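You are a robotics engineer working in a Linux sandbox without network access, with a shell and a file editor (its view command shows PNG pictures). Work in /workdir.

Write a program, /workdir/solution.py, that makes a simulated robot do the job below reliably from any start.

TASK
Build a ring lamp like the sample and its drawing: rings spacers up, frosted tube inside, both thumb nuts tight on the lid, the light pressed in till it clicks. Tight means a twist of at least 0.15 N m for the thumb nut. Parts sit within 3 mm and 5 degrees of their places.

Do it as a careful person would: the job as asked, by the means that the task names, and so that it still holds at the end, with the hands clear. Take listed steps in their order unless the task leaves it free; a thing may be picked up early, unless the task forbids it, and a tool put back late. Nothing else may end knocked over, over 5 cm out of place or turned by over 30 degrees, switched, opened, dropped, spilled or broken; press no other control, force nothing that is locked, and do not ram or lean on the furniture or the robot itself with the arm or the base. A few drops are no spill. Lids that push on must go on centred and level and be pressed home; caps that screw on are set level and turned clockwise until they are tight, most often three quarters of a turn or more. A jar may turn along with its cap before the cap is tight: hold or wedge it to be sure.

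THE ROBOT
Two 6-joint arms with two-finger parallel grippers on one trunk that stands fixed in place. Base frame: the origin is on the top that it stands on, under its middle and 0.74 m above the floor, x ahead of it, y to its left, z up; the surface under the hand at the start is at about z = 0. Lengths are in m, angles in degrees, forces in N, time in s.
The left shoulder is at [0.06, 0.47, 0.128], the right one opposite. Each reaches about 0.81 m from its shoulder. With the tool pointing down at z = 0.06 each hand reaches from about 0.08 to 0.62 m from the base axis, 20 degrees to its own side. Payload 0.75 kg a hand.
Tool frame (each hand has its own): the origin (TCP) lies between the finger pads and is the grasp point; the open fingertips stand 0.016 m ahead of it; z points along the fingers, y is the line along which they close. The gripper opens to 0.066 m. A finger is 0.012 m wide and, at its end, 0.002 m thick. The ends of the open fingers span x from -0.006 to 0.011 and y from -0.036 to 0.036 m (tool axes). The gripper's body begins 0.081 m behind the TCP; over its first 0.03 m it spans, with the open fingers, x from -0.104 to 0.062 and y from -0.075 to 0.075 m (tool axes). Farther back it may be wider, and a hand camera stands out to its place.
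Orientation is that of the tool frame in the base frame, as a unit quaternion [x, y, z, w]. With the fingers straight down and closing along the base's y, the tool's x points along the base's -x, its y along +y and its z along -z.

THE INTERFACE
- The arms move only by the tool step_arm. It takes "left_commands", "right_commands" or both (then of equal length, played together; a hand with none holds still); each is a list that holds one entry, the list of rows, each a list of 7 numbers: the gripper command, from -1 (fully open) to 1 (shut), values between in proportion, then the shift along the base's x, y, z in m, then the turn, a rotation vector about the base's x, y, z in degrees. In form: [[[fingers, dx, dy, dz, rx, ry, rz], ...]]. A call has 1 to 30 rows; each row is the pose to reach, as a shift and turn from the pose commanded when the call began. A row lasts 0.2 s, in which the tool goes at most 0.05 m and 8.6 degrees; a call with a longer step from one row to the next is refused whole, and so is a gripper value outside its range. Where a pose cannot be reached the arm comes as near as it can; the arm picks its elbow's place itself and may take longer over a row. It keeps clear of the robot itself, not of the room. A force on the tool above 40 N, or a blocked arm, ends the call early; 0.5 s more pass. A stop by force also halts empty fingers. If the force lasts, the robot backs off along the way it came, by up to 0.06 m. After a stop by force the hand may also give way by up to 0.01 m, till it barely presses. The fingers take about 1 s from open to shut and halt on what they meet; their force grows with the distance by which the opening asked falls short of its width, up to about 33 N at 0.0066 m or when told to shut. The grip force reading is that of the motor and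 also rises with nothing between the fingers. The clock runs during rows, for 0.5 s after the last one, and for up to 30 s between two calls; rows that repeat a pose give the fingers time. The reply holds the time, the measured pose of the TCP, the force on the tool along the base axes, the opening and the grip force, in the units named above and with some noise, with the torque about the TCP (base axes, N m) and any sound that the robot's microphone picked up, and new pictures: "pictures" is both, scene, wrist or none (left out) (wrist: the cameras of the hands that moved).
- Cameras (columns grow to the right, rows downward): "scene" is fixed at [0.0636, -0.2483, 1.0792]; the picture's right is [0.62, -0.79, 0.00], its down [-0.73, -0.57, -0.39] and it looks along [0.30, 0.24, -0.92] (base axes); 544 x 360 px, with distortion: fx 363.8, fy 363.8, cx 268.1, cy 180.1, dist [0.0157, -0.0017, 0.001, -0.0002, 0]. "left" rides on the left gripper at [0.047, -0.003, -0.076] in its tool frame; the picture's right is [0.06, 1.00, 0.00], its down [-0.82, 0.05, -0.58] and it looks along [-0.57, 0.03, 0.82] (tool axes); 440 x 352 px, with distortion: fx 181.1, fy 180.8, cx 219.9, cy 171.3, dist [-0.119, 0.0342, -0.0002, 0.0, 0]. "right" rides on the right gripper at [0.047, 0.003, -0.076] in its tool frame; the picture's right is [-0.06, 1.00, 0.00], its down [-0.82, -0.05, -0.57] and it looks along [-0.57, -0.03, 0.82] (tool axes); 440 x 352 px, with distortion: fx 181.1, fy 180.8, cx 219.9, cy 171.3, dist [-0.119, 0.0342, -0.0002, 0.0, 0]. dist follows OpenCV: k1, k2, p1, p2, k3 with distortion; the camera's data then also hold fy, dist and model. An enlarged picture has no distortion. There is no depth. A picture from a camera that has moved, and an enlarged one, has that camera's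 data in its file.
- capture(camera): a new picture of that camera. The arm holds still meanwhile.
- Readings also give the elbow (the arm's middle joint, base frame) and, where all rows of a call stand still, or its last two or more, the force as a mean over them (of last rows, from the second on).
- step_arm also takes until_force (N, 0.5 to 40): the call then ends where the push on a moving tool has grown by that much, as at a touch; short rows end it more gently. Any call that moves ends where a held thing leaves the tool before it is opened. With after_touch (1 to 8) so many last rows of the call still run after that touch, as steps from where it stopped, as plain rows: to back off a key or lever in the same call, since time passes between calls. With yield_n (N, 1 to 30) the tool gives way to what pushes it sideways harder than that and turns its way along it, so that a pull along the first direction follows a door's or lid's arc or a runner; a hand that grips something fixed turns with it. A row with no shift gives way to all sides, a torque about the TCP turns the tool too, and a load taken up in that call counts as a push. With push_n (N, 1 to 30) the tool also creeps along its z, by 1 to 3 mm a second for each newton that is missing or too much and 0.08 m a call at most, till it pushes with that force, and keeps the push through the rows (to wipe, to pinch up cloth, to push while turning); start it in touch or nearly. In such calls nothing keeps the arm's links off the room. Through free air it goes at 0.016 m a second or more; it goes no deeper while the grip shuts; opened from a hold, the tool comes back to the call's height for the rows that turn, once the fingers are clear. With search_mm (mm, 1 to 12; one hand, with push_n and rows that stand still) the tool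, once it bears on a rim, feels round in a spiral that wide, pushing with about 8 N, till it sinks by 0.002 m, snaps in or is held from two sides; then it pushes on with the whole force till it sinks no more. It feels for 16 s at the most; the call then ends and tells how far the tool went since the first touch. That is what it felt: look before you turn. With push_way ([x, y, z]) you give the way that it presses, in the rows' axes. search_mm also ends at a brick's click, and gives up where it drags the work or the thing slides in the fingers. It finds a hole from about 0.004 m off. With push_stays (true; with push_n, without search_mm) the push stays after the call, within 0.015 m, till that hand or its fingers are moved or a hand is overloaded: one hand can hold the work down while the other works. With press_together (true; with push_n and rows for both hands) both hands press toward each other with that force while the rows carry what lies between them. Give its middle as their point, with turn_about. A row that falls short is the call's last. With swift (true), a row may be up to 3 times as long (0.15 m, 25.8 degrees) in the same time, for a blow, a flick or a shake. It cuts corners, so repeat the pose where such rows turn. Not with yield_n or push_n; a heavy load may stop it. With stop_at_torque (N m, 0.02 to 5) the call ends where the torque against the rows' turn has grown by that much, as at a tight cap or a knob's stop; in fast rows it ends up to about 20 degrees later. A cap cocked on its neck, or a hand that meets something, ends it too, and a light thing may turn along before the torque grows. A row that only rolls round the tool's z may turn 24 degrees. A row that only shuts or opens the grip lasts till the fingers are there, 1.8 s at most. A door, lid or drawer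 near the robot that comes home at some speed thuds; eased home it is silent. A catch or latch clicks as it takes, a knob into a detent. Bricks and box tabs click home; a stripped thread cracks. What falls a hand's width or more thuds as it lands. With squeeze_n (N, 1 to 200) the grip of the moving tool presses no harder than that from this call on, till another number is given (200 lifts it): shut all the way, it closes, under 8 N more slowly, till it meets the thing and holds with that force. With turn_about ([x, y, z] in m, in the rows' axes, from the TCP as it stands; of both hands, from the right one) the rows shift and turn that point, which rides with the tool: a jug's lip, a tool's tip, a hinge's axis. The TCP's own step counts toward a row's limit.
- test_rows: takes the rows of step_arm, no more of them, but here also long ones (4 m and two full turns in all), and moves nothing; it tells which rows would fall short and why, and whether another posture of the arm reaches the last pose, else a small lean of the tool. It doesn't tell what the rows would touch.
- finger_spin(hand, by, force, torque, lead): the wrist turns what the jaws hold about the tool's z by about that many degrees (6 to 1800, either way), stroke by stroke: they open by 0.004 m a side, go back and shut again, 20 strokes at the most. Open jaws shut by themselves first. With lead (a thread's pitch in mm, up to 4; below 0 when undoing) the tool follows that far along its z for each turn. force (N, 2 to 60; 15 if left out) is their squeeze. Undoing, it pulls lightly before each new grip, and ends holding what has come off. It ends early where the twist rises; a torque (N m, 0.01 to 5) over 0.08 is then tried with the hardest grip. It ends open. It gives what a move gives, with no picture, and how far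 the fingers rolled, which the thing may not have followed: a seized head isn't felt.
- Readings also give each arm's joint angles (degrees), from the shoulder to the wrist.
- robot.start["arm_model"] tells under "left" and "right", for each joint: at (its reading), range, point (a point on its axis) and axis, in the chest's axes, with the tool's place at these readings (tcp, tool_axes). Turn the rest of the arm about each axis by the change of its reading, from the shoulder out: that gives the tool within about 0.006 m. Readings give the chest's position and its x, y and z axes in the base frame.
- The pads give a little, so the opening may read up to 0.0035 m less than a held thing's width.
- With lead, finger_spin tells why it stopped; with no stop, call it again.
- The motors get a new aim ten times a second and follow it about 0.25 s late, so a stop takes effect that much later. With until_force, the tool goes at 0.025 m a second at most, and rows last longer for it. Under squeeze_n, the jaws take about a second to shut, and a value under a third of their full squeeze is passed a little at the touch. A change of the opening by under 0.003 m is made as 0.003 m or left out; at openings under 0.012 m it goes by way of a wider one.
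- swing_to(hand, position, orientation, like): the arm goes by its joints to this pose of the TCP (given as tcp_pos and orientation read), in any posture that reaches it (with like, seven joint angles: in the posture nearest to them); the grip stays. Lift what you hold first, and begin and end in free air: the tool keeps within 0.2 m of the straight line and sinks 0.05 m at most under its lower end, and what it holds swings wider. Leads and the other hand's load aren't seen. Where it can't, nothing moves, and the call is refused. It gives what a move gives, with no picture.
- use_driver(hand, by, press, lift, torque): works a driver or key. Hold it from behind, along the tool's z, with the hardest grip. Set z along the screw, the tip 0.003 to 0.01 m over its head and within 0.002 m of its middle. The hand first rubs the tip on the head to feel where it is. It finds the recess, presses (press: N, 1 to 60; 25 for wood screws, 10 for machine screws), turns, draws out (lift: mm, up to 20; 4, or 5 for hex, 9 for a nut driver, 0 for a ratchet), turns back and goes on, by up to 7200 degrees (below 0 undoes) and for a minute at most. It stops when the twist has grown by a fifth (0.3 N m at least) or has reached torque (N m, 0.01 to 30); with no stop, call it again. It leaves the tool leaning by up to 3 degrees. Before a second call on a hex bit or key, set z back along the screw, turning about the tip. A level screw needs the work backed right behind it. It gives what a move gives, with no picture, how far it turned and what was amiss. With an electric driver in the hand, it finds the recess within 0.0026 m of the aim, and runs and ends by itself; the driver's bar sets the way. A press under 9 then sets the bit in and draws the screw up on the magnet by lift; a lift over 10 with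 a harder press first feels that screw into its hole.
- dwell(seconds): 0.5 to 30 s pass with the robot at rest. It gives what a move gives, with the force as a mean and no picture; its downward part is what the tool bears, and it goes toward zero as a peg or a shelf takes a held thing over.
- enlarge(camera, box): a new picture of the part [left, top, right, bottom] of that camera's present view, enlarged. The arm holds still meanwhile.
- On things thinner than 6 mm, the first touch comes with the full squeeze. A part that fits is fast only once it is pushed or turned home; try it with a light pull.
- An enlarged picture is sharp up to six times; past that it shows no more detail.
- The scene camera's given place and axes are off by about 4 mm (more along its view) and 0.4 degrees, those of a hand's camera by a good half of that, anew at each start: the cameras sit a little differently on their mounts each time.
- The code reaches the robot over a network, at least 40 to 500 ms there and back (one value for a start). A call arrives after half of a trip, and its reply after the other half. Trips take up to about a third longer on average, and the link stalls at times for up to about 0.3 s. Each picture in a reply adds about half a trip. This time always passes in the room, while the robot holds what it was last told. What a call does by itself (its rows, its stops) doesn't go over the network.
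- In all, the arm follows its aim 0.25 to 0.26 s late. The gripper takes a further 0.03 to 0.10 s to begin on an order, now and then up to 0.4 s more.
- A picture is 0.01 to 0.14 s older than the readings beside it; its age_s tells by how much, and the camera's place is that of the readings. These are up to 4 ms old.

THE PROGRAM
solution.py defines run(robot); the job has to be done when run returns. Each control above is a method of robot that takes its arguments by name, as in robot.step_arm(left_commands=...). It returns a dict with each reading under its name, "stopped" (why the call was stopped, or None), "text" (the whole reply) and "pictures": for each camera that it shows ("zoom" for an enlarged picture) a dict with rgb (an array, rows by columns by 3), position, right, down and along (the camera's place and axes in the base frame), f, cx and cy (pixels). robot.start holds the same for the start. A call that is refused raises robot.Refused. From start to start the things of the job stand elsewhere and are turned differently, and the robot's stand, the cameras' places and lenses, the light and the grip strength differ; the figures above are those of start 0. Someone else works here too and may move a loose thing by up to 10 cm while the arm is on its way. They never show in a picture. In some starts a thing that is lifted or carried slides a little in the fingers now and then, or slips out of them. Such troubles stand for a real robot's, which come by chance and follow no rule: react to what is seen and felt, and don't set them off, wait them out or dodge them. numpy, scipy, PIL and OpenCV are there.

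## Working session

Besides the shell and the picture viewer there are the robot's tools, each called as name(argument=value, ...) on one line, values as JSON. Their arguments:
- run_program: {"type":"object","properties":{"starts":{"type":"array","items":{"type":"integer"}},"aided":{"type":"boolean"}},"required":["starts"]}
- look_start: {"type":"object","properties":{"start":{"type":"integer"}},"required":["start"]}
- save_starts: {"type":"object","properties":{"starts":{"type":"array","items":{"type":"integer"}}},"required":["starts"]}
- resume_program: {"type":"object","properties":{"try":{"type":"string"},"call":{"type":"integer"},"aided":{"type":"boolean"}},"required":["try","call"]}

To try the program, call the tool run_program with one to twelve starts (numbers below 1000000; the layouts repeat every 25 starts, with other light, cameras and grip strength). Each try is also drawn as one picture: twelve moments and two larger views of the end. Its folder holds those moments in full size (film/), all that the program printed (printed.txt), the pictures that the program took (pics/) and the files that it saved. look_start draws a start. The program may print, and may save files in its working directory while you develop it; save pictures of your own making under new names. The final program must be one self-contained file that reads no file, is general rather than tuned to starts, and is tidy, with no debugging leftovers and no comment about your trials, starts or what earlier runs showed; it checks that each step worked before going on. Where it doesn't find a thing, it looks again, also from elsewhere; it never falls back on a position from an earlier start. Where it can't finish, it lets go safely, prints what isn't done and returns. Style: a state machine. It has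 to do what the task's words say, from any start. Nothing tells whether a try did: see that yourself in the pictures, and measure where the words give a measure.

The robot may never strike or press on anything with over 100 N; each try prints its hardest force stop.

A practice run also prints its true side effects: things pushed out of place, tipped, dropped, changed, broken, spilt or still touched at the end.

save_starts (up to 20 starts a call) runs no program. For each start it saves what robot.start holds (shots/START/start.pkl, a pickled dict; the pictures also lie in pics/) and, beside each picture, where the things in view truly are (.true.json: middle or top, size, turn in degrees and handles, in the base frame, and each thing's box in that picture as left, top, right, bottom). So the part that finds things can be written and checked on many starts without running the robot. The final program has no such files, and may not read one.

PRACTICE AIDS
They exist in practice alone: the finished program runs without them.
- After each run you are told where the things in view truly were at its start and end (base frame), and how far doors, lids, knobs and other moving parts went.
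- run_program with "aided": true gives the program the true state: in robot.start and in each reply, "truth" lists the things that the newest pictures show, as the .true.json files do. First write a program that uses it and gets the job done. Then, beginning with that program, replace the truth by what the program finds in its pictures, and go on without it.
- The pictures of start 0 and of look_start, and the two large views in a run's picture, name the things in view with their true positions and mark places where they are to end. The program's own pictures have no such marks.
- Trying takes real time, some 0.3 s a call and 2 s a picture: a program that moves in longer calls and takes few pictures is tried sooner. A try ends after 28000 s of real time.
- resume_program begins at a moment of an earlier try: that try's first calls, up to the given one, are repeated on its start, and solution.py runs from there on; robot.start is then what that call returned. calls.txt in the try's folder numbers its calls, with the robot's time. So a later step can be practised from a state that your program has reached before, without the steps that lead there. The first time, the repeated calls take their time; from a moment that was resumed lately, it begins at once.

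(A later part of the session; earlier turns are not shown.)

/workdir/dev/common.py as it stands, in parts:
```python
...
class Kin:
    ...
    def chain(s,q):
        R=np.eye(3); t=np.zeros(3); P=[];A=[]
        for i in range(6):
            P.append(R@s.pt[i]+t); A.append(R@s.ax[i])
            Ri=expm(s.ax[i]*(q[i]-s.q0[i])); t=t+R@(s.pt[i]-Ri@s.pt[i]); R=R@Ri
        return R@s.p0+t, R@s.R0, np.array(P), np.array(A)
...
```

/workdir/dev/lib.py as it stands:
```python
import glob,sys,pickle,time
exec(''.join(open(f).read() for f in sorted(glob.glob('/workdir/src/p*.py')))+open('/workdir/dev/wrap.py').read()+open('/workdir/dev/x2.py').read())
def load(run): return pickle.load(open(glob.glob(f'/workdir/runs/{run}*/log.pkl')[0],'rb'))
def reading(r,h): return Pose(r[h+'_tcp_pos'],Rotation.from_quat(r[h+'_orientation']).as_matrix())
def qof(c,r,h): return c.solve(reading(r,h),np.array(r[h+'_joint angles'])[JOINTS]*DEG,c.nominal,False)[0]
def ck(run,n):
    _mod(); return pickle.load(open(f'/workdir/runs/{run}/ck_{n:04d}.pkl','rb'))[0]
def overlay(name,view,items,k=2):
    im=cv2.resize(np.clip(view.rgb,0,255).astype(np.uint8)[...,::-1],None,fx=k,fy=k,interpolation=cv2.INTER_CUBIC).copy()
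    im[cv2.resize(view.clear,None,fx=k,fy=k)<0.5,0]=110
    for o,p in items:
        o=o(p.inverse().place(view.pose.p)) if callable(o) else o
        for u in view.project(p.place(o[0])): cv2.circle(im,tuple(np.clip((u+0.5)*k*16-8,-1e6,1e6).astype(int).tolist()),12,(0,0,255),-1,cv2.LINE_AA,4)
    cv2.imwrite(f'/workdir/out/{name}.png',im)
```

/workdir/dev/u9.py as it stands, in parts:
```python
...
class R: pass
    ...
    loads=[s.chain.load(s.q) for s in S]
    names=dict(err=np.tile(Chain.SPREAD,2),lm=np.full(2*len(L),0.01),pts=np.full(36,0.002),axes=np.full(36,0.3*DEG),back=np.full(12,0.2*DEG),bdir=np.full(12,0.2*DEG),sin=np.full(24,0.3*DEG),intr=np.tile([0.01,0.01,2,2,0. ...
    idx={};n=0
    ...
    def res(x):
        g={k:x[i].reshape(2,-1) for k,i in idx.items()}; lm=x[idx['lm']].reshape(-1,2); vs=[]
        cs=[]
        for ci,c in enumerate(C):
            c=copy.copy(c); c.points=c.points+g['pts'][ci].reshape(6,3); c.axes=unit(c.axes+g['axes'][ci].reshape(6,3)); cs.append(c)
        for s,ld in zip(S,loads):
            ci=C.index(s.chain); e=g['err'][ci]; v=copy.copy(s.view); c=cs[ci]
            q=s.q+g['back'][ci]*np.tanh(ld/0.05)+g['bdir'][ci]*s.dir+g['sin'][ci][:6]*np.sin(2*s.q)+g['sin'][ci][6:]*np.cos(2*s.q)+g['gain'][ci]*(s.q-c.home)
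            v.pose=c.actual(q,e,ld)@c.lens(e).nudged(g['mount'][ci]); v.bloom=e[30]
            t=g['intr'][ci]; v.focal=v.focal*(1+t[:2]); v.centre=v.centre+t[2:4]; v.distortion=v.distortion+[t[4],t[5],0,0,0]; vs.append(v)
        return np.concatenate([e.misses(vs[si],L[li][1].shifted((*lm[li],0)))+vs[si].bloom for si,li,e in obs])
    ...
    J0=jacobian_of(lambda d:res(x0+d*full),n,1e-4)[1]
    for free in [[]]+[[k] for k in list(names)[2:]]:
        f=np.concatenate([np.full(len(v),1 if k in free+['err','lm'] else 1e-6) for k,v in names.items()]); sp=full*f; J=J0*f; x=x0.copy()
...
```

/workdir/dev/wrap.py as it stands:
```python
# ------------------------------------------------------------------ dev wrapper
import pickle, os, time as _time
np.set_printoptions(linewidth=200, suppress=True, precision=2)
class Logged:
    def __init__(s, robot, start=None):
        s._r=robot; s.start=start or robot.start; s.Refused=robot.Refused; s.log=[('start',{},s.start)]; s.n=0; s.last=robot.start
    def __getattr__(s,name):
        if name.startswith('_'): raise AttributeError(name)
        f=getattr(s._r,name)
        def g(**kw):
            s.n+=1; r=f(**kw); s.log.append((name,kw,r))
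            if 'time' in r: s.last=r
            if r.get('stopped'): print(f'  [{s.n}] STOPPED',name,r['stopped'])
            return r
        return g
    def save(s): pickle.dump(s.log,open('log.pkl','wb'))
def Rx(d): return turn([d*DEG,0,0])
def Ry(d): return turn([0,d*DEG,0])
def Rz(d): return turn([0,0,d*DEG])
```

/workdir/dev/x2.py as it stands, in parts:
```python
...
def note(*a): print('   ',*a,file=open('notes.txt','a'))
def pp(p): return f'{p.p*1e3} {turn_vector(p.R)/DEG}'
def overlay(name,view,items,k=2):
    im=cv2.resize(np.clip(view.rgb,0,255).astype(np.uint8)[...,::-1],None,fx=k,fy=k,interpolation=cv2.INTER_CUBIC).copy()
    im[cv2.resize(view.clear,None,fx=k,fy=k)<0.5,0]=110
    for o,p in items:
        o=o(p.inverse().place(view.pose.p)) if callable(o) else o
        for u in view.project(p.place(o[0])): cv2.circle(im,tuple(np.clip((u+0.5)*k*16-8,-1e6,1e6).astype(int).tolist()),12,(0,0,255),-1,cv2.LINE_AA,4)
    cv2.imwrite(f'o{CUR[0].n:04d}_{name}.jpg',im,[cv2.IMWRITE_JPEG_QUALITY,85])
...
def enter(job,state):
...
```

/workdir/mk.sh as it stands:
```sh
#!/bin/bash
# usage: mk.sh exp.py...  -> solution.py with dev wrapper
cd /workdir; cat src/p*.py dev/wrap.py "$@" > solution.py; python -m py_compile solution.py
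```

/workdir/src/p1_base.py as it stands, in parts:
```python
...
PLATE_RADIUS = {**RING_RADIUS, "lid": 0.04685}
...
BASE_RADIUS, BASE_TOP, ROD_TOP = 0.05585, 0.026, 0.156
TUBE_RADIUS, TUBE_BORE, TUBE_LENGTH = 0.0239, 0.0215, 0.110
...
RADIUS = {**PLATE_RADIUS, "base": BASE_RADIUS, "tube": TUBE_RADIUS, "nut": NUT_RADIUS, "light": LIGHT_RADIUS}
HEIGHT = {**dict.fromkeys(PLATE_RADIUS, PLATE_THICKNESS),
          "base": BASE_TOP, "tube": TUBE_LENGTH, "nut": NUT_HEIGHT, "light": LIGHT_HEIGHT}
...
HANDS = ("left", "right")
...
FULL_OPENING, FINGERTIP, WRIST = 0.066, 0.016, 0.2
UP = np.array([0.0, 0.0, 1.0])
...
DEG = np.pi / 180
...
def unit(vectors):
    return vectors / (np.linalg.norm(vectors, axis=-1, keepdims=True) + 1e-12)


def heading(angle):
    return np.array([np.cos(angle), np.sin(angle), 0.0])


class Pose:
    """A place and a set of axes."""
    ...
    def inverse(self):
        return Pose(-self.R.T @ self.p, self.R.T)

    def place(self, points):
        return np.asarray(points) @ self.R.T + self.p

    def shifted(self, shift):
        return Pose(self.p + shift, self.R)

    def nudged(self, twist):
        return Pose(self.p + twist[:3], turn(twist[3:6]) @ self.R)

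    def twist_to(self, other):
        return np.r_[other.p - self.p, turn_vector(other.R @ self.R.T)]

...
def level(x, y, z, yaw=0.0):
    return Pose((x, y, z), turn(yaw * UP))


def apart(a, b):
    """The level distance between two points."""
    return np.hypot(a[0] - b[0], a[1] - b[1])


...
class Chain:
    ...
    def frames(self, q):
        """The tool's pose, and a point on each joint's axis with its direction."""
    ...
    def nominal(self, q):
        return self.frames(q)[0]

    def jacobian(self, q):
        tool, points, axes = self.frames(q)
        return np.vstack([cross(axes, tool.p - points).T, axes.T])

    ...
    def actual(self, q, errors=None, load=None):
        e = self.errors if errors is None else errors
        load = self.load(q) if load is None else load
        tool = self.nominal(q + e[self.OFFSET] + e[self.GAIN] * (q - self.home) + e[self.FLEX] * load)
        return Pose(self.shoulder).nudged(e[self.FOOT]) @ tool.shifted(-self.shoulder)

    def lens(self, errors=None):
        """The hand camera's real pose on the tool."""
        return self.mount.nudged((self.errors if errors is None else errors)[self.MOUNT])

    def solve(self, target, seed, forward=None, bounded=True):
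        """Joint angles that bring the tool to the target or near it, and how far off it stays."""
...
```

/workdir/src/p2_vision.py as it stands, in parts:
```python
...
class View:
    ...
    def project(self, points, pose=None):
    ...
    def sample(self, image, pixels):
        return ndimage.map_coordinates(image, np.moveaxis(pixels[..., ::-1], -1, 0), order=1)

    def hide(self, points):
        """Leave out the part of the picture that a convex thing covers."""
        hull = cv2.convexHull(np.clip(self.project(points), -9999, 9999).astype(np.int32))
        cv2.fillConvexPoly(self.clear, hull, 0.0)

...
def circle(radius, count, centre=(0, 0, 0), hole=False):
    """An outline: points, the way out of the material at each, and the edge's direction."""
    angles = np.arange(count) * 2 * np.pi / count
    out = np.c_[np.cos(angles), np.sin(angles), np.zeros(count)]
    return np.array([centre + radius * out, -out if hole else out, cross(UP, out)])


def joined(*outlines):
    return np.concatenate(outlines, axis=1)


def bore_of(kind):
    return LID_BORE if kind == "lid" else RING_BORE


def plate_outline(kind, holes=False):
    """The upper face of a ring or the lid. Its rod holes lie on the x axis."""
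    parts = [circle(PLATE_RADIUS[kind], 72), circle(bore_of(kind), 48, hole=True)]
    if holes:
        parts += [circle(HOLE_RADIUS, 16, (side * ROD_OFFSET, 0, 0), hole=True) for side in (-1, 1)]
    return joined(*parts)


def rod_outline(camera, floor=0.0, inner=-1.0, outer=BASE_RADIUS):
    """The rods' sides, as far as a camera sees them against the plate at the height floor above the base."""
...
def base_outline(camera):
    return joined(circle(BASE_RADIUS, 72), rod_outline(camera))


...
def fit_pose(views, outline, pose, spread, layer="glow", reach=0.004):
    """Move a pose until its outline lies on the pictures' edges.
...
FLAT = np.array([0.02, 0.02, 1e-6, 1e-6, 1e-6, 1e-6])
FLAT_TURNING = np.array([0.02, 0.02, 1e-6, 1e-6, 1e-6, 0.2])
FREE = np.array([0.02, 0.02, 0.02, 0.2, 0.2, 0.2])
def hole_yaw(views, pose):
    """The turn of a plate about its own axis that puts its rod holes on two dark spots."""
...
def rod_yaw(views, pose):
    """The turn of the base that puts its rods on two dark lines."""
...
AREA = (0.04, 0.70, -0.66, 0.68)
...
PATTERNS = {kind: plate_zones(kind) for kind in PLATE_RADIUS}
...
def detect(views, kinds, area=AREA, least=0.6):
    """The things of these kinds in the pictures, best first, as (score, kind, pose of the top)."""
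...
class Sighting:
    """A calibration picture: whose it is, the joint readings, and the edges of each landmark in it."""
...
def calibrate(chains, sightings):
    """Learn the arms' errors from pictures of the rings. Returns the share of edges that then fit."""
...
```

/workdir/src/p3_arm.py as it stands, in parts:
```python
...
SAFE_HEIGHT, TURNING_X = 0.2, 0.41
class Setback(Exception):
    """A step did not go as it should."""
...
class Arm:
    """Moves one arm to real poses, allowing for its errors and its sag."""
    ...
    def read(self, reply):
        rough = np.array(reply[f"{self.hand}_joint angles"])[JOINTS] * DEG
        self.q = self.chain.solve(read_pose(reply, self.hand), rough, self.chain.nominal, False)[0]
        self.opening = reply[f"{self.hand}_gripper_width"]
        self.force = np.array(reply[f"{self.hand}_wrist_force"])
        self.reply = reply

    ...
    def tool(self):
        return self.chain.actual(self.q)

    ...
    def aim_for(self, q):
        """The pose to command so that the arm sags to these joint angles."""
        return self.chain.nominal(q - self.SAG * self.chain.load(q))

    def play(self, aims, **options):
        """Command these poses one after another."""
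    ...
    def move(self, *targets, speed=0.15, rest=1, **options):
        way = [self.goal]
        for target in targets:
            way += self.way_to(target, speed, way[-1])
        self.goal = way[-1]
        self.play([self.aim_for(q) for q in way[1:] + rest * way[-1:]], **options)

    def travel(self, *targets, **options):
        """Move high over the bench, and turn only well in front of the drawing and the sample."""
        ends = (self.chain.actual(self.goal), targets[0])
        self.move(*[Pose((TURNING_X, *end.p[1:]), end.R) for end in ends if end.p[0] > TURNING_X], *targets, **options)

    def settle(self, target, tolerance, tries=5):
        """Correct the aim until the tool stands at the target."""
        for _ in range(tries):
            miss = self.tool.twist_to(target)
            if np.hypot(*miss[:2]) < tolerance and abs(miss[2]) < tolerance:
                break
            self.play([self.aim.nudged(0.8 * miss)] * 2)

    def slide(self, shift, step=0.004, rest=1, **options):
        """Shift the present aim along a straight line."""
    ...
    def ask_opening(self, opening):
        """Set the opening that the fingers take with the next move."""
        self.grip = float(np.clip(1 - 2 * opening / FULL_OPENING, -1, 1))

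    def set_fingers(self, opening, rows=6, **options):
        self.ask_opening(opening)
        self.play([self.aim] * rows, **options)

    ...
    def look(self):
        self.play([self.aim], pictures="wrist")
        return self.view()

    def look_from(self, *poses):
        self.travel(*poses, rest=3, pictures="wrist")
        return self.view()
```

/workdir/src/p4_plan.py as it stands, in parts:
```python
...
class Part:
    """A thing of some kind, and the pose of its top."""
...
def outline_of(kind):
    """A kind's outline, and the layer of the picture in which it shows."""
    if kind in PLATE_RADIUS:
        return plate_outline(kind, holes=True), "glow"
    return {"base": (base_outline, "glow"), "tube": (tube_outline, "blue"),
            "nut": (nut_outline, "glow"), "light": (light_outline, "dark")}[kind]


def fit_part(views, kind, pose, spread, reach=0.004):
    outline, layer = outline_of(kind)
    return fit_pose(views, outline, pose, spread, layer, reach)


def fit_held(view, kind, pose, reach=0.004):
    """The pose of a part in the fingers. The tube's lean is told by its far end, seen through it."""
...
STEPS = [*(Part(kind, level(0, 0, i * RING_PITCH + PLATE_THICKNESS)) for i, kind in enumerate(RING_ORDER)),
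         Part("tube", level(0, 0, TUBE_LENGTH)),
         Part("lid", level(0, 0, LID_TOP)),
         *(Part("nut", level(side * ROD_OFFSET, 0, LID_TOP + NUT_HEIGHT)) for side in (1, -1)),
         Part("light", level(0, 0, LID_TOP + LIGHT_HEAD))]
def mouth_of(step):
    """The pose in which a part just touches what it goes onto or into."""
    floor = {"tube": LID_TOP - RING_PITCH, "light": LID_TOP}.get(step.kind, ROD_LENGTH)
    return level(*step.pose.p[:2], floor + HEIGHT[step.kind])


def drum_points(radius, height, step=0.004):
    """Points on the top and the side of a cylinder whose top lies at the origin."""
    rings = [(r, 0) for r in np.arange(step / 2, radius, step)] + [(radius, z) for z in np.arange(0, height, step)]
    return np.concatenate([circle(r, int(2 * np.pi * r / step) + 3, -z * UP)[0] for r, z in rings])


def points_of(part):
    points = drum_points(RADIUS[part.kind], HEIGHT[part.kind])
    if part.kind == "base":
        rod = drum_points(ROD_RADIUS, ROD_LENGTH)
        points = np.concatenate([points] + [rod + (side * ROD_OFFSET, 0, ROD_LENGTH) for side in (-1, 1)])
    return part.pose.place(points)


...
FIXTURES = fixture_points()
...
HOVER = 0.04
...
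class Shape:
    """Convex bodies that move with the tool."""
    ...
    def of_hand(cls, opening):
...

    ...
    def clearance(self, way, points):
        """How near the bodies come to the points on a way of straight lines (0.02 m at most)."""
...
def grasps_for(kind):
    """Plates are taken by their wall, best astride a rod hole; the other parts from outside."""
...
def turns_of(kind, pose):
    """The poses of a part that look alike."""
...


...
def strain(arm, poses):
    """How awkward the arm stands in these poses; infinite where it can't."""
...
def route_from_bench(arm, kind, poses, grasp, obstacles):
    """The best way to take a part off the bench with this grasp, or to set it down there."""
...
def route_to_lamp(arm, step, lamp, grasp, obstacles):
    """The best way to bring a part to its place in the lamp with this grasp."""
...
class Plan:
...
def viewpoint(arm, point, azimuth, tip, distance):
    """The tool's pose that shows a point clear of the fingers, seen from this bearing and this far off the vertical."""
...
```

```bash
cd /workdir && python - <<'E'
s=open('dev/u9.py').read()
s=s.replace("mount=np.tile([0.01]*3+[2*DEG]*3,2))","mount=np.tile([0.01]*3+[2*DEG]*3,2),lin=np.full(4,2.0),dummy=np.full(2,3*DEG),foot=np.tile([0.02]*3+[3*DEG]*3,2),flex=np.full(12,0.5*DEG))")
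s=s.replace("v.pose=c.actual(q,e,ld)@c.lens(e)","""P=c.actual(q,e,ld); d=e[c.OFFSET]+e[c.FLEX]*ld; P0=c.nominal(q+d); PL=c.nominal(q).nudged(c.jacobian(q)@d)
            P=P.nudged(P0.twist_to(PL)*np.repeat(g['lin'][ci],3))
            _,at,ax=c.frames(q); ua=unit(at[2]-at[1]); P=Pose(at[1]).nudged(np.r_[0,0,0,ua*g['dummy'][ci][0]])@P.shifted(-at[1])
            P=Pose(c.shoulder).nudged(g['foot'][ci])@P.shifted(-c.shoulder)
            P=P.nudged(c.jacobian(q)@(g['flex'][ci]*ld))
            v.pose=P@c.lens(e)""")
s=s.replace("list(names)[2:]]","['axes','lin','dummy','foot','flex']]")
open('dev/u9.py','w').write(s)
E
python dev/u9.py 016_start2 016_start1
```

```text
016_start2 0.8689422671723557
   [] med L/R 0.139 0.08 off [ 2.42  0.02 -0.6  -8.8  -0.14  3.93] []
   ['axes'] med L/R 0.094 0.077 off [ 2.64 -0.99 -0.37 -9.31 -0.59  4.2 ] [[0.6, -1.1, 0.0, 0.5, -0.7, -2.6, -0.1, 0.1, -2.2, -1.4, -0.9, 0.6, -1.0, 1.2, -1.5, 1.9, 0.1, -0.0, 0.1, 0.1, 0.0, 0.0, 0.0, 0.7, 0.0, 0.0, 0.4, -0.1, 0.1, 0.8, -0.1, -0.1, 0.1, 0.2, 0.7, -0.0]]
   ['lin'] med L/R 0.141 0.08 off [ 2.42 -0.04 -0.74 -8.78 -0.24  3.93] [[-0.0, 0.2, 1.7, 1.3]]
   ['dummy'] med L/R 0.139 0.08 off [ 2.44  0.02 -0.66 -8.79 -0.14  3.93] [[0.0, 0.0]]
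   ['foot'] med L/R 0.139 0.08 off [ 0.7   0.   -0.57 -8.8  -0.14  3.93] [[-0.1, -0.2, -0.0, 0.3, -0.1, -0.6, 0.1, 0.2, -0.1, -0.0, 0.2, 0.1]]
   ['flex'] med L/R 0.138 0.081 off [ 2.46 -0.71 -0.69 -8.93 -0.23  3.97] [[0.0, 0.4, 0.8, -1.0, -4.3, -0.9, 0.0, 0.1, -0.0, -0.2, -0.8, 0.2]]
016_start1 0.9884615384615385
   [] med L/R 0.111 0.117 off [-0.29  0.23  0.33  0.69 -0.86 -0.39] []
   ['axes'] med L/R 0.1 0.107 off [-0.33 -0.55 -0.29  0.9  -0.19 -0.37] [[0.3, -0.6, 0.0, 0.0, -0.0, 0.8, 0.0, -0.0, 0.6, -0.2, 0.2, 2.0, 0.0, -0.0, 0.8, -0.8, -0.3, 0.0, -1.1, -1.0, -0.0, 0.1, 0.1, -0.2, 0.2, 0.2, -0.4, -0.1, -0.3, 1.0, 0.1, 0.1, -0.6, 0.1, -0.2, 0.0]]
   ['lin'] med L/R 0.112 0.113 off [-0.29  0.24  0.32  0.69 -0.86 -0.39] [[1.6, 0.1, -0.5, 0.0]]
   ['dummy'] med L/R 0.11 0.116 off [-0.23  0.16  0.21  0.7  -0.87 -0.39] [[0.0, -0.0]]
   ['foot'] med L/R 0.111 0.117 off [-0.08  0.23  0.33  0.69 -0.86 -0.39] [[0.0, -0.0, 0.0, -0.1, 0.1, 0.1, -0.0, 0.1, -0.1, -0.2, 0.0, 0.3]]
   ['flex'] med L/R 0.11 0.114 off [-0.3   0.35  0.35  0.69 -0.86 -0.39] [[0.0, -0.1, -0.4, 0.8, -0.1, -0.5, 0.0, 0.2, -0.3, -1.2, 0.3, -1.6]]
```

```bash
cd /workdir && python - <<'E'
s=open('dev/u9.py').read()
s=s[:s.index("    for free in [[]]")]+'''
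    vi=np.concatenate([np.full(len(e.points),si) for si,li,e in obs])
    m0=res(x0)
    for free in [[],['axes'],['axes','pts'],['axes','sin'],['sin'],['axes','pts','sin','bdir','back']]:
        f=np.concatenate([np.full(len(v),1 if k in free+['err','lm'] else 1e-6) for k,v in names.items()]); sp=full*f; J=J0*f
        def fit(keep):
            z=np.zeros(n)
            for it in range(5):
                m=m0+J@z; w=1/(1+(m/0.5)**2)**2/0.6**2*keep
                z=z-np.linalg.solve((J.T*w)@J+np.eye(n),(J.T*w)@m+z+x0/sp)
            return m0+J@z
        m=fit(np.ones(len(vi))); cv=np.zeros(len(vi))
        for k in range(24): cv[vi==k]=fit(vi!=k)[vi==k]
        print('  ',free,'fit',[np.median(np.abs(m[q])).round(3) for q in (isleft,~isleft)],'cv',[np.mean(np.minimum(np.abs(cv[q]),3)).round(3) for q in (isleft,~isleft)])
'''
open('dev/u10.py','w').write(s)
E
python dev/u10.py 016_start2 016_start1 016_start8 016_start16 | sed 's/np.float64//g'
```

```text
016_start2 0.8689422671723557
   [] fit [(0.154), (0.081)] cv [(0.568), (0.175)]
   ['axes'] fit [(0.098), (0.078)] cv [(0.461), (0.165)]
   ['axes', 'pts'] fit [(0.104), (0.077)] cv [(0.468), (0.172)]
   ['axes', 'sin'] fit [(0.096), (0.072)] cv [(0.483), (0.149)]
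   ['sin'] fit [(0.116), (0.076)] cv [(0.436), (0.173)]
   ['axes', 'pts', 'sin', 'bdir', 'back'] fit [(0.078), (0.07)] cv [(0.756), (0.267)]
016_start1 0.9884615384615385
   [] fit [(0.114), (0.119)] cv [(0.246), (0.267)]
   ['axes'] fit [(0.102), (0.112)] cv [(0.261), (0.334)]
   ['axes', 'pts'] fit [(0.095), (0.105)] cv [(0.231), (0.336)]
   ['axes', 'sin'] fit [(0.087), (0.092)] cv [(0.258), (0.337)]
   ['sin'] fit [(0.098), (0.098)] cv [(0.261), (0.271)]
   ['axes', 'pts', 'sin', 'bdir', 'back'] fit [(0.083), (0.08)] cv [(0.394), (0.309)]
016_start8 0.9938837920489296
   [] fit [(0.114), (0.109)] cv [(0.213), (0.222)]
   ['axes'] fit [(0.097), (0.097)] cv [(0.201), (0.239)]
   ['axes', 'pts'] fit [(0.095), (0.095)] cv [(0.192), (0.259)]
   ['axes', 'sin'] fit [(0.09), (0.087)] cv [(0.3), (0.249)]
   ['sin'] fit [(0.105), (0.092)] cv [(0.332), (0.233)]
   ['axes', 'pts', 'sin', 'bdir', 'back'] fit [(0.084), (0.077)] cv [(0.484), (0.304)]
016_start16 0.9884615384615385
   [] fit [(0.114), (0.119)] cv [(0.246), (0.267)]
   ['axes'] fit [(0.102), (0.112)] cv [(0.261), (0.334)]
   ['axes', 'pts'] fit [(0.095), (0.105)] cv [(0.231), (0.336)]
   ['axes', 'sin'] fit [(0.087), (0.092)] cv [(0.258), (0.337)]
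   ['sin'] fit [(0.098), (0.098)] cv [(0.261), (0.271)]
   ['axes', 'pts', 'sin', 'bdir', 'back'] fit [(0.083), (0.08)] cv [(0.394), (0.309)]
```

```bash
cd /workdir && sed -i "s#glob.glob(f'/workdir/runs/{run}\*/log.pkl')\[0\]#f'/workdir/runs/{run}/log.pkl'#" dev/lib.py && ls runs/016_start8 | head -80; cat dev/mont.py; python dev/mont.py out/z.png 4 0.55 $(ls runs/016_start8/*held*.jpg runs/016_start8/*held*.png 2>/dev/null | head -12)
```

```text
calls.txt
ck_0030.pkl
ck_0040.pkl
ck_0049.pkl
ck_0061.pkl
ck_0071.pkl
ck_0082.pkl
ck_0092.pkl
ck_0103.pkl
ck_0112.pkl
ck_0125.pkl
ck_0135.pkl
ck_0145.pkl
ck_0158.pkl
ck_0169.pkl
ck_0186.pkl
ck_0200.pkl
ck_0208.pkl
film
film.png
log.pkl
o0032_lamp0_0.jpg
o0032_lamp0_1.jpg
o0033_look0.jpg
o0041_held0.jpg
o0051_lamp1_0.jpg
o0051_lamp1_1.jpg
o0052_look1.jpg
o0062_held1.jpg
o0073_lamp2_0.jpg
o0073_lamp2_1.jpg
o0074_look2.jpg
o0083_held2.jpg
o0094_lamp3_0.jpg
o0094_lamp3_1.jpg
o0095_look3.jpg
o0104_held3.jpg
o0116_lamp4_0.jpg
o0116_lamp4_1.jpg
o0118_look4.jpg
o0126_held4.jpg
o0137_lamp5_0.jpg
o0137_lamp5_1.jpg
o0138_look5.jpg
o0146_held5.jpg
o0151_held5.jpg
o0160_lamp6_0.jpg
o0160_lamp6_1.jpg
o0162_look6.jpg
o0170_held6.jpg
o0175_held6.jpg
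o0180_held6.jpg
o0190_lamp7_0.jpg
o0190_lamp7_1.jpg
o0192_look7.jpg
o0201_held7.jpg
pics
printed.txt
solution.py
import sys, cv2, numpy as np, os
# usage: mont.py out cols scale files...
out=sys.argv[1]; cols=int(sys.argv[2]); sc=float(sys.argv[3]); fs=sys.argv[4:]
ims=[]
for f in fs:
    im=cv2.imread(f); im=cv2.resize(im,None,fx=sc,fy=sc,interpolation=cv2.INTER_CUBIC if sc>1 else cv2.INTER_AREA)
    cv2.putText(im,os.path.basename(f)[:-4],(3,12),0,0.45,(0,255,255),1); ims.append(im)
H=max(i.shape[0] for i in ims); W=max(i.shape[1] for i in ims)
rows=(len(ims)+cols-1)//cols
m=np.zeros((rows*H,cols*W,3),np.uint8)
for k,i in enumerate(ims): m[k//cols*H:k//cols*H+i.shape[0],k%cols*W:k%cols*W+i.shape[1]]=i
cv2.imwrite(out,m)
```

View /workdir/out/z.png

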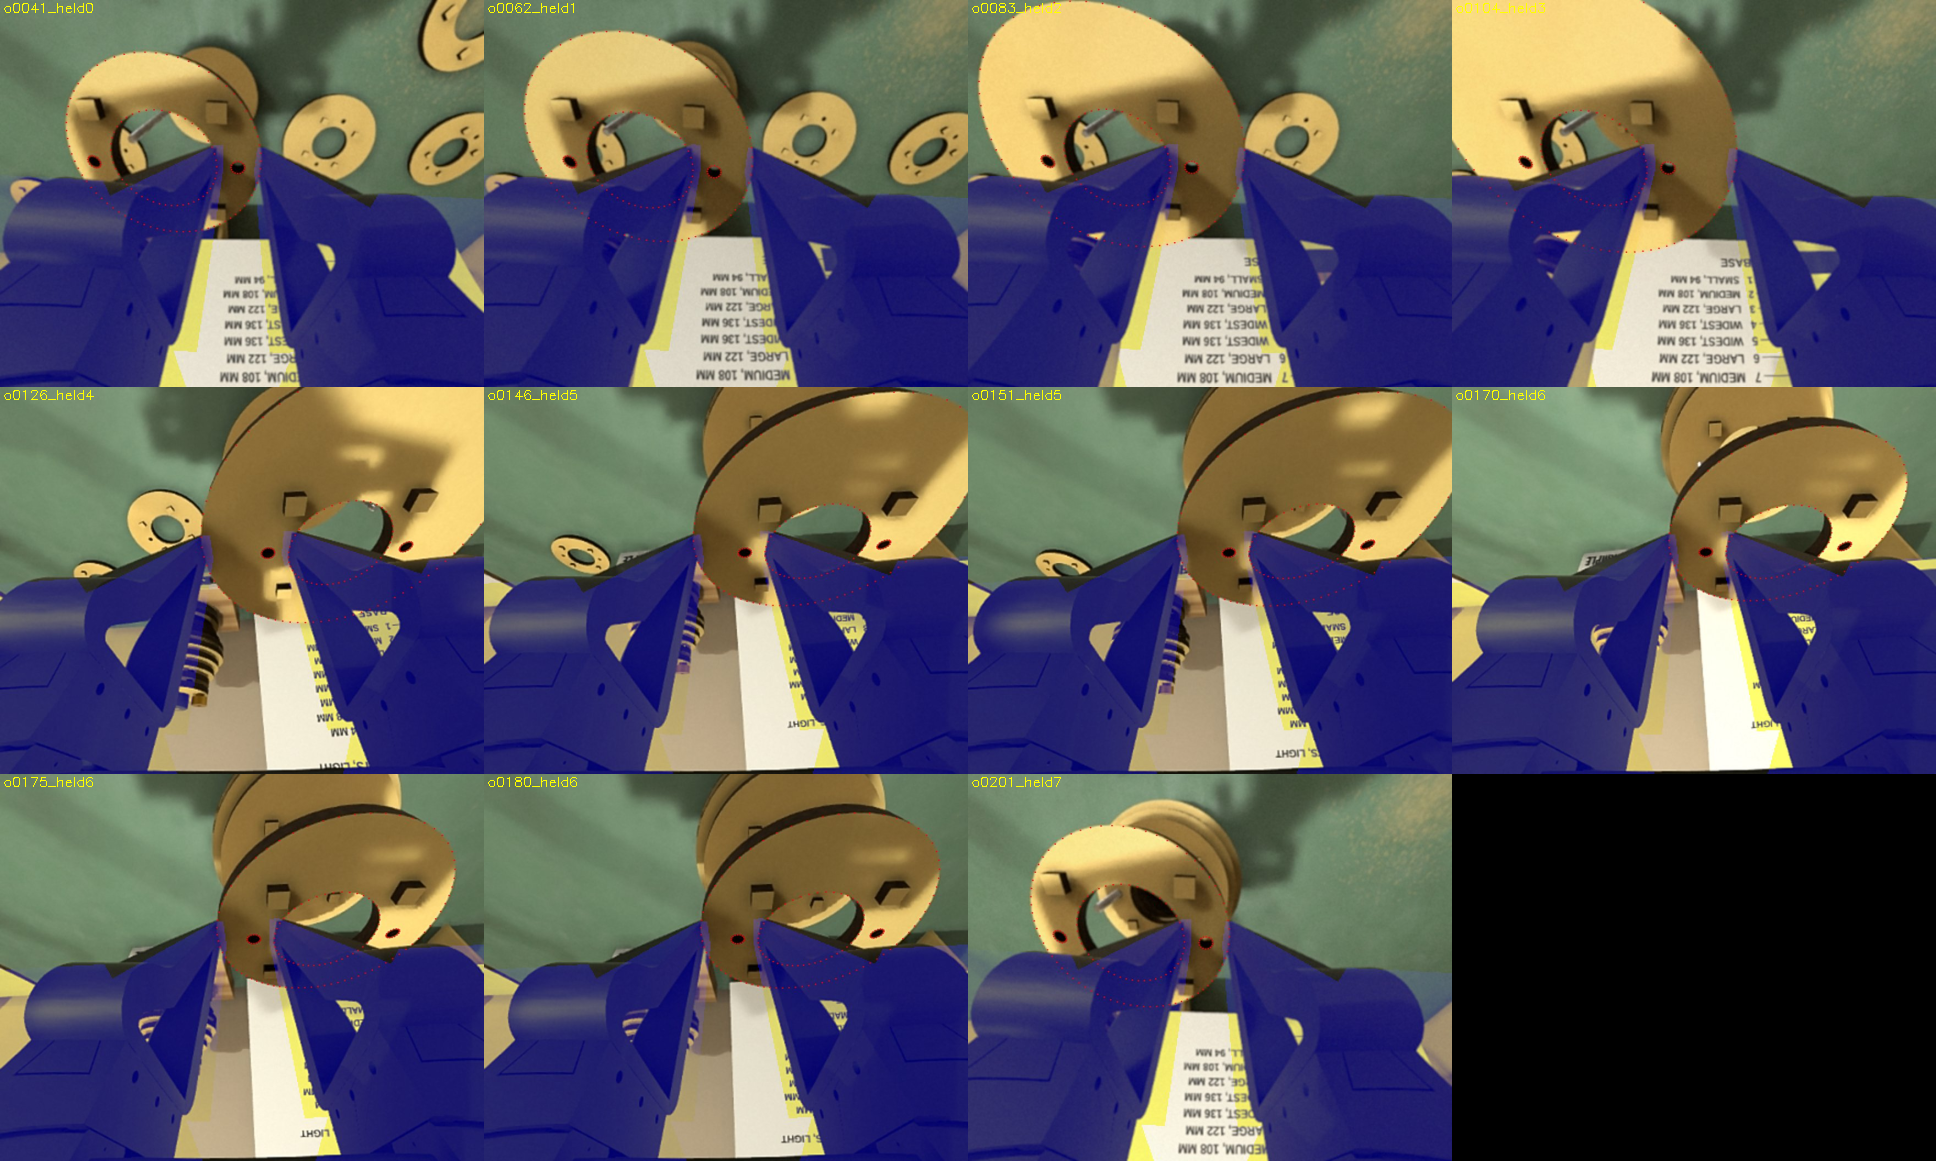

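```bash
cd /workdir && cat > src/p5_job.py <<'E'
# -------------------------------------------------------------------- the job

# Where the hands look from: x, y to the arm's own side, z, and yaw, roll and pitch in degrees.
STATIONS = [(0.26, 0.33, 0.22, 60, -25, -25), (0.26, 0.15, 0.22, 60, 25, -25), (0.26, 0.02, 0.25, 60, -15, 15),
            (0.32, 0.05, 0.23, 0, 0, 0), (0.20, 0.19, 0.22, 15, -25, 25), (0.28, 0.25, 0.20, -60, 25, -25),
            (0.36, 0.11, 0.25, -120, 25, -25), (0.25, 0.04, 0.25, -150, -25, -25), (0.28, 0.24, 0.20, -165, 25, -25),
            (0.38, 0.33, 0.19, -135, -15, 25), (0.30, 0.45, 0.22, -30, 10, 20), (0.38, 0.42, 0.22, 0, 0, 0)]
PARKING = (0.27, 0.40, 0.25)
LEAST_SHARE = {"nut": 0.45}
MOST_SETBACKS = 3


class Job:
    """The state machine. Each state is a method that returns the next one."""

    def __init__(self, robot):
        self.robot = robot
        self.arms = [Arm(robot, hand) for hand in HANDS]
        self.loose = []
        self.lamp = None
        self.done = 0
        self.plan = None
        self.held = None
        self.setbacks = 0

    def run(self, state=None):
        state = state or self.survey
        while state:
            enter(self, state)  # dev
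            try:
                state = state()
            except (Setback, self.robot.Refused) as setback:
                print(f"Setback: {setback}")
                note("SETBACK", setback)  # dev
                self.setbacks += 1
                state = self.recover if self.setbacks <= MOST_SETBACKS else None

    # What is known of the bench.

    @property
    def step(self):
        return STEPS[self.done]

    @property
    def built(self):
        return [Part("base", self.lamp)] + [Part(s.kind, self.lamp @ s.pose) for s in STEPS[:self.done]]

    @property
    def top_plate(self):
        """The lamp's uppermost plate, in the lamp's axes."""
        return ([Part("base", Pose())] + [s for s in STEPS[:self.done] if s.kind in PLATE_RADIUS])[-1]

    def obstacles(self, but=None):
        return np.concatenate([FIXTURES] + [points_of(part) for part in self.built + self.loose if part is not but])

    def recognise(self, views, kinds, area=AREA):
        """The loose things that the pictures show, best first."""
        found = []
        for score, kind, pose in detect(views, kinds, area, 0.68):
            near = [view for view in views if unit(view.pose.p - pose.p)[2] > 0.55]
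            if kind == "base":
                pose = fit_pose(near, circle(BASE_RADIUS, 72), pose, FLAT).pose
                pose = pose @ level(0, 0, 0, rod_yaw(near, pose)) if near else pose
            elif kind in PLATE_RADIUS:
                pose = fit_pose(near, plate_outline(kind), pose, FLAT).pose
                pose = pose @ level(0, 0, 0, hole_yaw(near, pose)[0])
            fit = fit_part(near, kind, pose, FLAT_TURNING if kind == "base" or kind in PLATE_RADIUS else FLAT)
            note("seen", kind, round(score, 2), pp(fit.pose), round(fit.share, 2), fit.count)  # dev
            if fit.share > LEAST_SHARE.get(kind, 0.5):
                found.append(Part(kind, fit.pose))
        return found

    def park(self, arm):
        arm.ask_opening(FULL_OPENING)
        if apart(arm.tool.p, arm.station(*PARKING).p) > 0.02:
            arm.travel(arm.station(*PARKING), speed=0.2)
            arm.swing(arm.station(*PARKING))

    def tour(self):
        """Look over the bench with one hand after the other."""
        sightings = []
        for arm in self.arms:
            for station in STATIONS:
                view = arm.look_from(arm.station(*station))
                sightings.append(Sighting(arm.chain, view.q, view, {}))
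            self.park(arm)
        return sightings

    def fit_lamp(self, views, spread):
        for view, part in itertools.product(views, self.built):
            if part.kind in ("nut", "light"):
                view.hide(points_of(part))
        fit = fit_pose(views, lambda camera: stack_outline(camera, self.top_plate), self.lamp, spread)
        note("lamp", self.lamp.twist_to(fit.pose) * U, round(fit.share, 2), fit.count)  # dev
        for i, v in enumerate(views): overlay(f"lamp{self.done}_{i}", v, [(lambda camera: stack_outline(camera, self.top_plate), fit.pose)])  # dev
        return fit

    # The states.

    def survey(self):
        """Learn the arms' errors and find the parts."""
        for arm in self.arms:
            arm.swing(arm.station(*PARKING))
        sightings = self.tour()
        share = calibrate([arm.chain for arm in self.arms], sightings)
        note("calibration", share, *[arm.chain.errors[:6] / DEG for arm in self.arms])  # dev
        found = self.recognise([s.view for s in sightings], PATTERNS)
        self.lamp = next(part.pose for part in found if part.kind == "base")
        if self.lamp.R[1, 0] < 0:
            self.lamp = self.lamp @ level(0, 0, 0, np.pi)
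        self.loose = [part for part in found if part.kind != "base"]
        return self.choose

    def recover(self):
        """Draw the hands back, and find the loose parts anew."""
        for arm in self.arms:
            if arm.tool.p[2] < SAFE_HEIGHT:
                arm.slide((SAFE_HEIGHT + 0.01 - arm.tool.p[2]) * UP, step=0.015)
            if self.held and arm is self.plan.arm:
                return None
            self.park(arm)
        views = [s.view for s in self.tour()]
        for view in views:
            view.hide(np.concatenate([points_of(part) for part in self.built]))
        self.loose = self.recognise(views, {step.kind for step in STEPS[self.done:]})
        return self.choose

    def choose(self):
        """Choose the next part, the arm and the grasp."""
        if self.done == len(STEPS):
            return self.finish
        kind, plans = self.step.kind, []
        lamp = np.concatenate([points_of(part) for part in self.built])
        for part, arm in itertools.product([part for part in self.loose if part.kind == kind], self.arms):
            obstacles = self.obstacles(but=part)
            for grasp in grasps_for(kind):
                if any(plan.cost < grasp.cost for plan in plans):
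                    break
                target = route_to_lamp(arm, self.step, self.lamp, grasp, lamp)
                if target.way:
                    source = route_from_bench(arm, kind, turns_of(kind, part.pose), grasp, obstacles)
                    plans += [Plan(arm, part, grasp, source, target)] if source.way else []
        self.plan = min(plans, key=lambda plan: plan.cost)
        note("plan", self.plan.arm.hand, kind, pp(self.plan.grasp.tool), np.array([self.plan.grasp.cost, self.plan.source.cost, self.plan.target.cost]))  # dev
        for arm in self.arms:
            if arm is not self.plan.arm:
                self.park(arm)
        return self.inspect

    def look_at_lamp(self, arm):
        """Two pictures of the lamp's top from different sides."""
        top = (self.lamp @ self.top_plate.pose).p
        bearing = np.arctan2(*(arm.chain.shoulder - top)[1::-1])
        arm.ask_opening(FULL_OPENING)
        views = []
        for side in (-1, 1):
            poses = [viewpoint(arm, top, bearing + side * arm.side * swing * DEG, tip * DEG, distance)
                     for swing in (40, 25, 10) for tip in (30, 40, 50) for distance in (0.17, 0.2, 0.23, 0.27, 0.3)]
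            views.append(arm.look_from(next(
                pose for pose in poses if pose.p[2] > SAFE_HEIGHT + 0.005 and strain(arm, [pose]) < np.inf)))
        return views

    def inspect(self):
        """Measure where the lamp stands now."""
        views = self.look_at_lamp(self.plan.arm)
        last = self.built[-1]
        self.lamp = self.fit_lamp(views, FLAT_TURNING).pose
        last = self.built[-1]
        f = fit_pose(views, *([circle(TUBE_BORE, 48, hole=True), last.pose, FREE, "blue"] if last.kind == "tube" else [plate_outline(last.kind), last.pose, FREE] if last.kind in PLATE_RADIUS else [outline_of(last.kind)[0], last.pose, FREE, outline_of(last.kind)[1]])); note("top", last.kind, last.pose.twist_to(f.pose) * U, round(f.share, 2), f.count)  # dev
        if last.kind == "tube" and (f.share < 0.4 or abs(f.pose.p[2] - last.pose.p[2]) > 0.002): return None  # dev
        return self.pick

    def pick(self):
        """Look at the part from close by, take it and lift it."""
        arm, part, grasp, source = self.plan.arm, self.plan.part, self.plan.grasp, self.plan.source
        arm.ask_opening(grasp.opening)
        view = arm.look_from(*source.way[::-1], (source.pose @ grasp.tool).shifted(HOVER * UP))
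        turning = 0.1 if part.kind in PLATE_RADIUS else 1e-6
        fit = fit_part([view], part.kind, source.pose, [0.02, 0.02, 0.002, 0.01, 0.01, turning])
        note("before", source.pose.twist_to(fit.pose) * U, round(fit.share, 2), fit.count)  # dev
        overlay(f"look{self.done}", view, [(outline_of(part.kind)[0], fit.pose)])  # dev
        if fit.share < LEAST_SHARE.get(part.kind, 0.5):
            arm.move(*source.way)
            raise Setback(f"the {part.kind} is not where it was")
        target = fit.pose @ grasp.tool
        arm.move(target.shifted(0.02 * UP))
        arm.settle(target.shifted(0.02 * UP), 0.002, 3)
        arm.slide((target.p[2] + 0.003 - arm.tool.p[2]) * UP)
        arm.settle(target, 0.0015, 3)
        note("at grasp", target.twist_to(arm.tool) * U)  # dev
        arm.set_fingers(0, squeeze_n=25 if part.kind == "tube" else 200)
        note("opening", arm.opening, grasp.width, target.twist_to(arm.tool) * U)  # dev
        if abs(arm.opening - grasp.width) > 0.005:
            arm.set_fingers(grasp.opening)
            arm.move(target.shifted(HOVER * UP), *source.way)
            raise Setback(f"the fingers did not close on the {part.kind}")
        self.held = arm.tool.inverse() @ fit.pose
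        self.held.p[1] = grasp.tool.inverse().p[1]
        self.loose.remove(part)
        arm.slide(0.02 * UP)
        arm.move(*source.way)
        return self.bring

    def measure(self, view):
        """See how the part lies in the fingers, and leave it out of the picture."""
        kind = self.plan.part.kind
        fit = fit_held(view, kind, view.tool @ self.held)
        note("in hand", (view.tool @ self.held).twist_to(fit.pose) * U, round(fit.share, 2), fit.count)  # dev
        overlay(f"held{self.done}", view, [(outline_of(kind)[0], fit.pose)] + [(circle(TUBE_BORE, 24, -TUBE_LENGTH * UP), fit.pose)] * (kind == "tube"))  # dev
        if fit.share < 0.4:
            raise Setback(f"the {kind} is not seen in the fingers")
        self.held = view.tool.inverse() @ fit.pose
        view.hide(fit.pose.place(drum_points(RADIUS[kind] + 0.002, HEIGHT[kind])))
        return view

    def bring(self):
        """Carry the part to where the lamp shows beside it, measure both, and go over its place."""
        arm, over = self.plan.arm, self.plan.target.way[-1]
        view = self.measure(arm.look())
        rim = (self.lamp @ self.top_plate.pose).place(circle(RADIUS[self.top_plate.kind], 36)[0])

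        def merit(pose):
            shown = view.sample(view.clear, view.project(rim, pose @ arm.chain.lens())).mean()
            return min(shown, 0.8) - 3 * apart(pose.p, over.p)

        poses = [over.shifted(way * heading(angle)) for way in (0, 0.04, 0.07, 0.1, 0.13) for angle in np.arange(12) / 2]
        view = self.measure(arm.look_from(next(pose for pose in sorted(poses, key=merit, reverse=True)
                                               if pose.p[0] < over.p[0] + 0.04 and strain(arm, [pose]) < np.inf)))
        fit = self.fit_lamp([view], FLAT)
        if fit.share < 0.4:
            raise Setback("the lamp is not where it was")
        self.lamp = self.lamp.nudged(0.5 * self.lamp.twist_to(fit.pose))
        arm.move(over)
        return {"nut": self.screw, "light": self.press}.get(self.step.kind, self.insert)

    def mouth(self):
        """Where the present part meets the lamp, turned as planned."""
        return min(turns_of(self.step.kind, self.lamp @ mouth_of(self.step)),
                   key=lambda pose: np.linalg.norm(pose.twist_to(self.plan.target.pose)))

    def stroke(self, mouth, end, lift=0.0):
        """Lower the held part to this height over its mouth, after lifting it if asked. Returns how it then lies."""
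        arm = self.plan.arm
        target = mouth @ self.held.inverse()
        start = arm.chain.actual(arm.goal).p[2] - target.p[2] + lift
        aims = [arm.aim.shifted(lift * UP)] * 2 if lift else []
        for height in np.linspace(start, end, int(abs(start - end) / 0.003) + 2)[0 if lift else 1:]:
            arm.goal = arm.chain.solve(target.shifted(height * UP), arm.goal, bounded=False)[0]
            aims.append(arm.aim_for(arm.goal).nudged(self.bias))
        arm.play(aims + aims[-1:])
        miss = mouth.twist_to(arm.tool @ self.held)
        note("stroke", round(end * 1e3, 1), round(lift * 1e3), miss * U, self.bias * U, arm.force)  # dev
        return miss

    def take_aim(self, mouth):
        """Learn in free air by how much the arm misses when it comes down."""
        self.bias = np.zeros(6)
        for gain, lift in ((0.9, 0), (0.6, 0.014)):
            self.bias -= gain * (self.stroke(mouth, 0.009, lift) - (0, 0, 0.009, 0, 0, 0))

    def insert(self):
        """Work a ring, the tube or the lid in by light strokes, lower it as far as the hand can follow and let go."""
        arm, kind, mouth = self.plan.arm, self.step.kind, self.mouth()
        opening = self.plan.grasp.width + 0.012
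        hand, lamp = Shape.of_hand(opening), np.concatenate([points_of(part) for part in self.built])
        floor = self.step.pose.p[2] - mouth_of(self.step).p[2]
        while hand.clearance([mouth.shifted(floor * UP) @ self.held.inverse()], lamp) < 0.003:
            floor += 0.001
        self.take_aim(mouth)
        deepest, lift, balks, guess = 0.0, 0.0, 0, mouth
        while deepest > floor + 0.003:
            stride = 0.008 if deepest == 0 else 0.012 if kind == "tube" else 0.02
            miss = self.stroke(guess, max(deepest - stride, floor - 0.001), lift)
            if kind == "tube" or miss[2] > -0.003:
                self.bias -= 0.6 * miss * (1, 1, 0, 1, 1, 1)
            if miss[2] < deepest - 0.003:
                deepest, lift = miss[2], 0.0
                continue
            if deepest < 0 and deepest < floor + 0.007:
                break
            balks, lift = balks + 1, 0.02
            if balks > 24:
                raise Setback(f"the {kind} does not go in")
            if deepest == 0:
                self.bias[2] -= max(miss[2] - 0.0005, 0)
            if balks % 3 == 0:
                arm.slide(lift * UP, rest=2, pictures="wrist")
                self.measure(arm.view())
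                lift = 0.0
            guess = mouth.nudged(search_offset(balks))
        self.measure(arm.look())  # dev
        arm.set_fingers(opening)
        self.held = None
        arm.slide((SAFE_HEIGHT - arm.tool.p[2]) * UP, step=0.015)
        self.done += 1
        return self.choose if self.done < 10 else self.finish

    screw = press = None

    def finish(self):
        for arm in self.arms:
            self.park(arm)


def search_offset(count):
    """A small shift and turn, wider the more tries have failed."""
    size = np.clip((count - 2) / 10, 0, 1)
    return size * np.r_[0.0012 * heading(2.4 * count), 0, 0, 1.0 * DEG * np.sin(1.7 * count)]


def stack_outline(camera, plate):
    """The lamp's uppermost plate, and the rods that stand out of it."""
    if plate.kind == "base":
        return base_outline(camera)
    face = plate_outline(plate.kind)
    face[0] += plate.pose.p
    return joined(face, rod_outline(camera, plate.pose.p[2], bore_of(plate.kind), PLATE_RADIUS[plate.kind]))


E
python - <<'E'
p='/workdir/src/p3_arm.py'; s=open(p).read()
s=s.replace('''        self.play([self.aim], pictures="wrist")
''','''        self.play([self.aim], pictures="wrist")
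        if self.hand not in self.reply["pictures"]:  # dev
            note("no picture at rest"); self.reply["pictures"] = self.robot.capture(camera=self.hand)["pictures"]  # dev
''')
open(p,'w').write(s)
E
./mk.sh dev/x2.py
```

```text
(no output)
```

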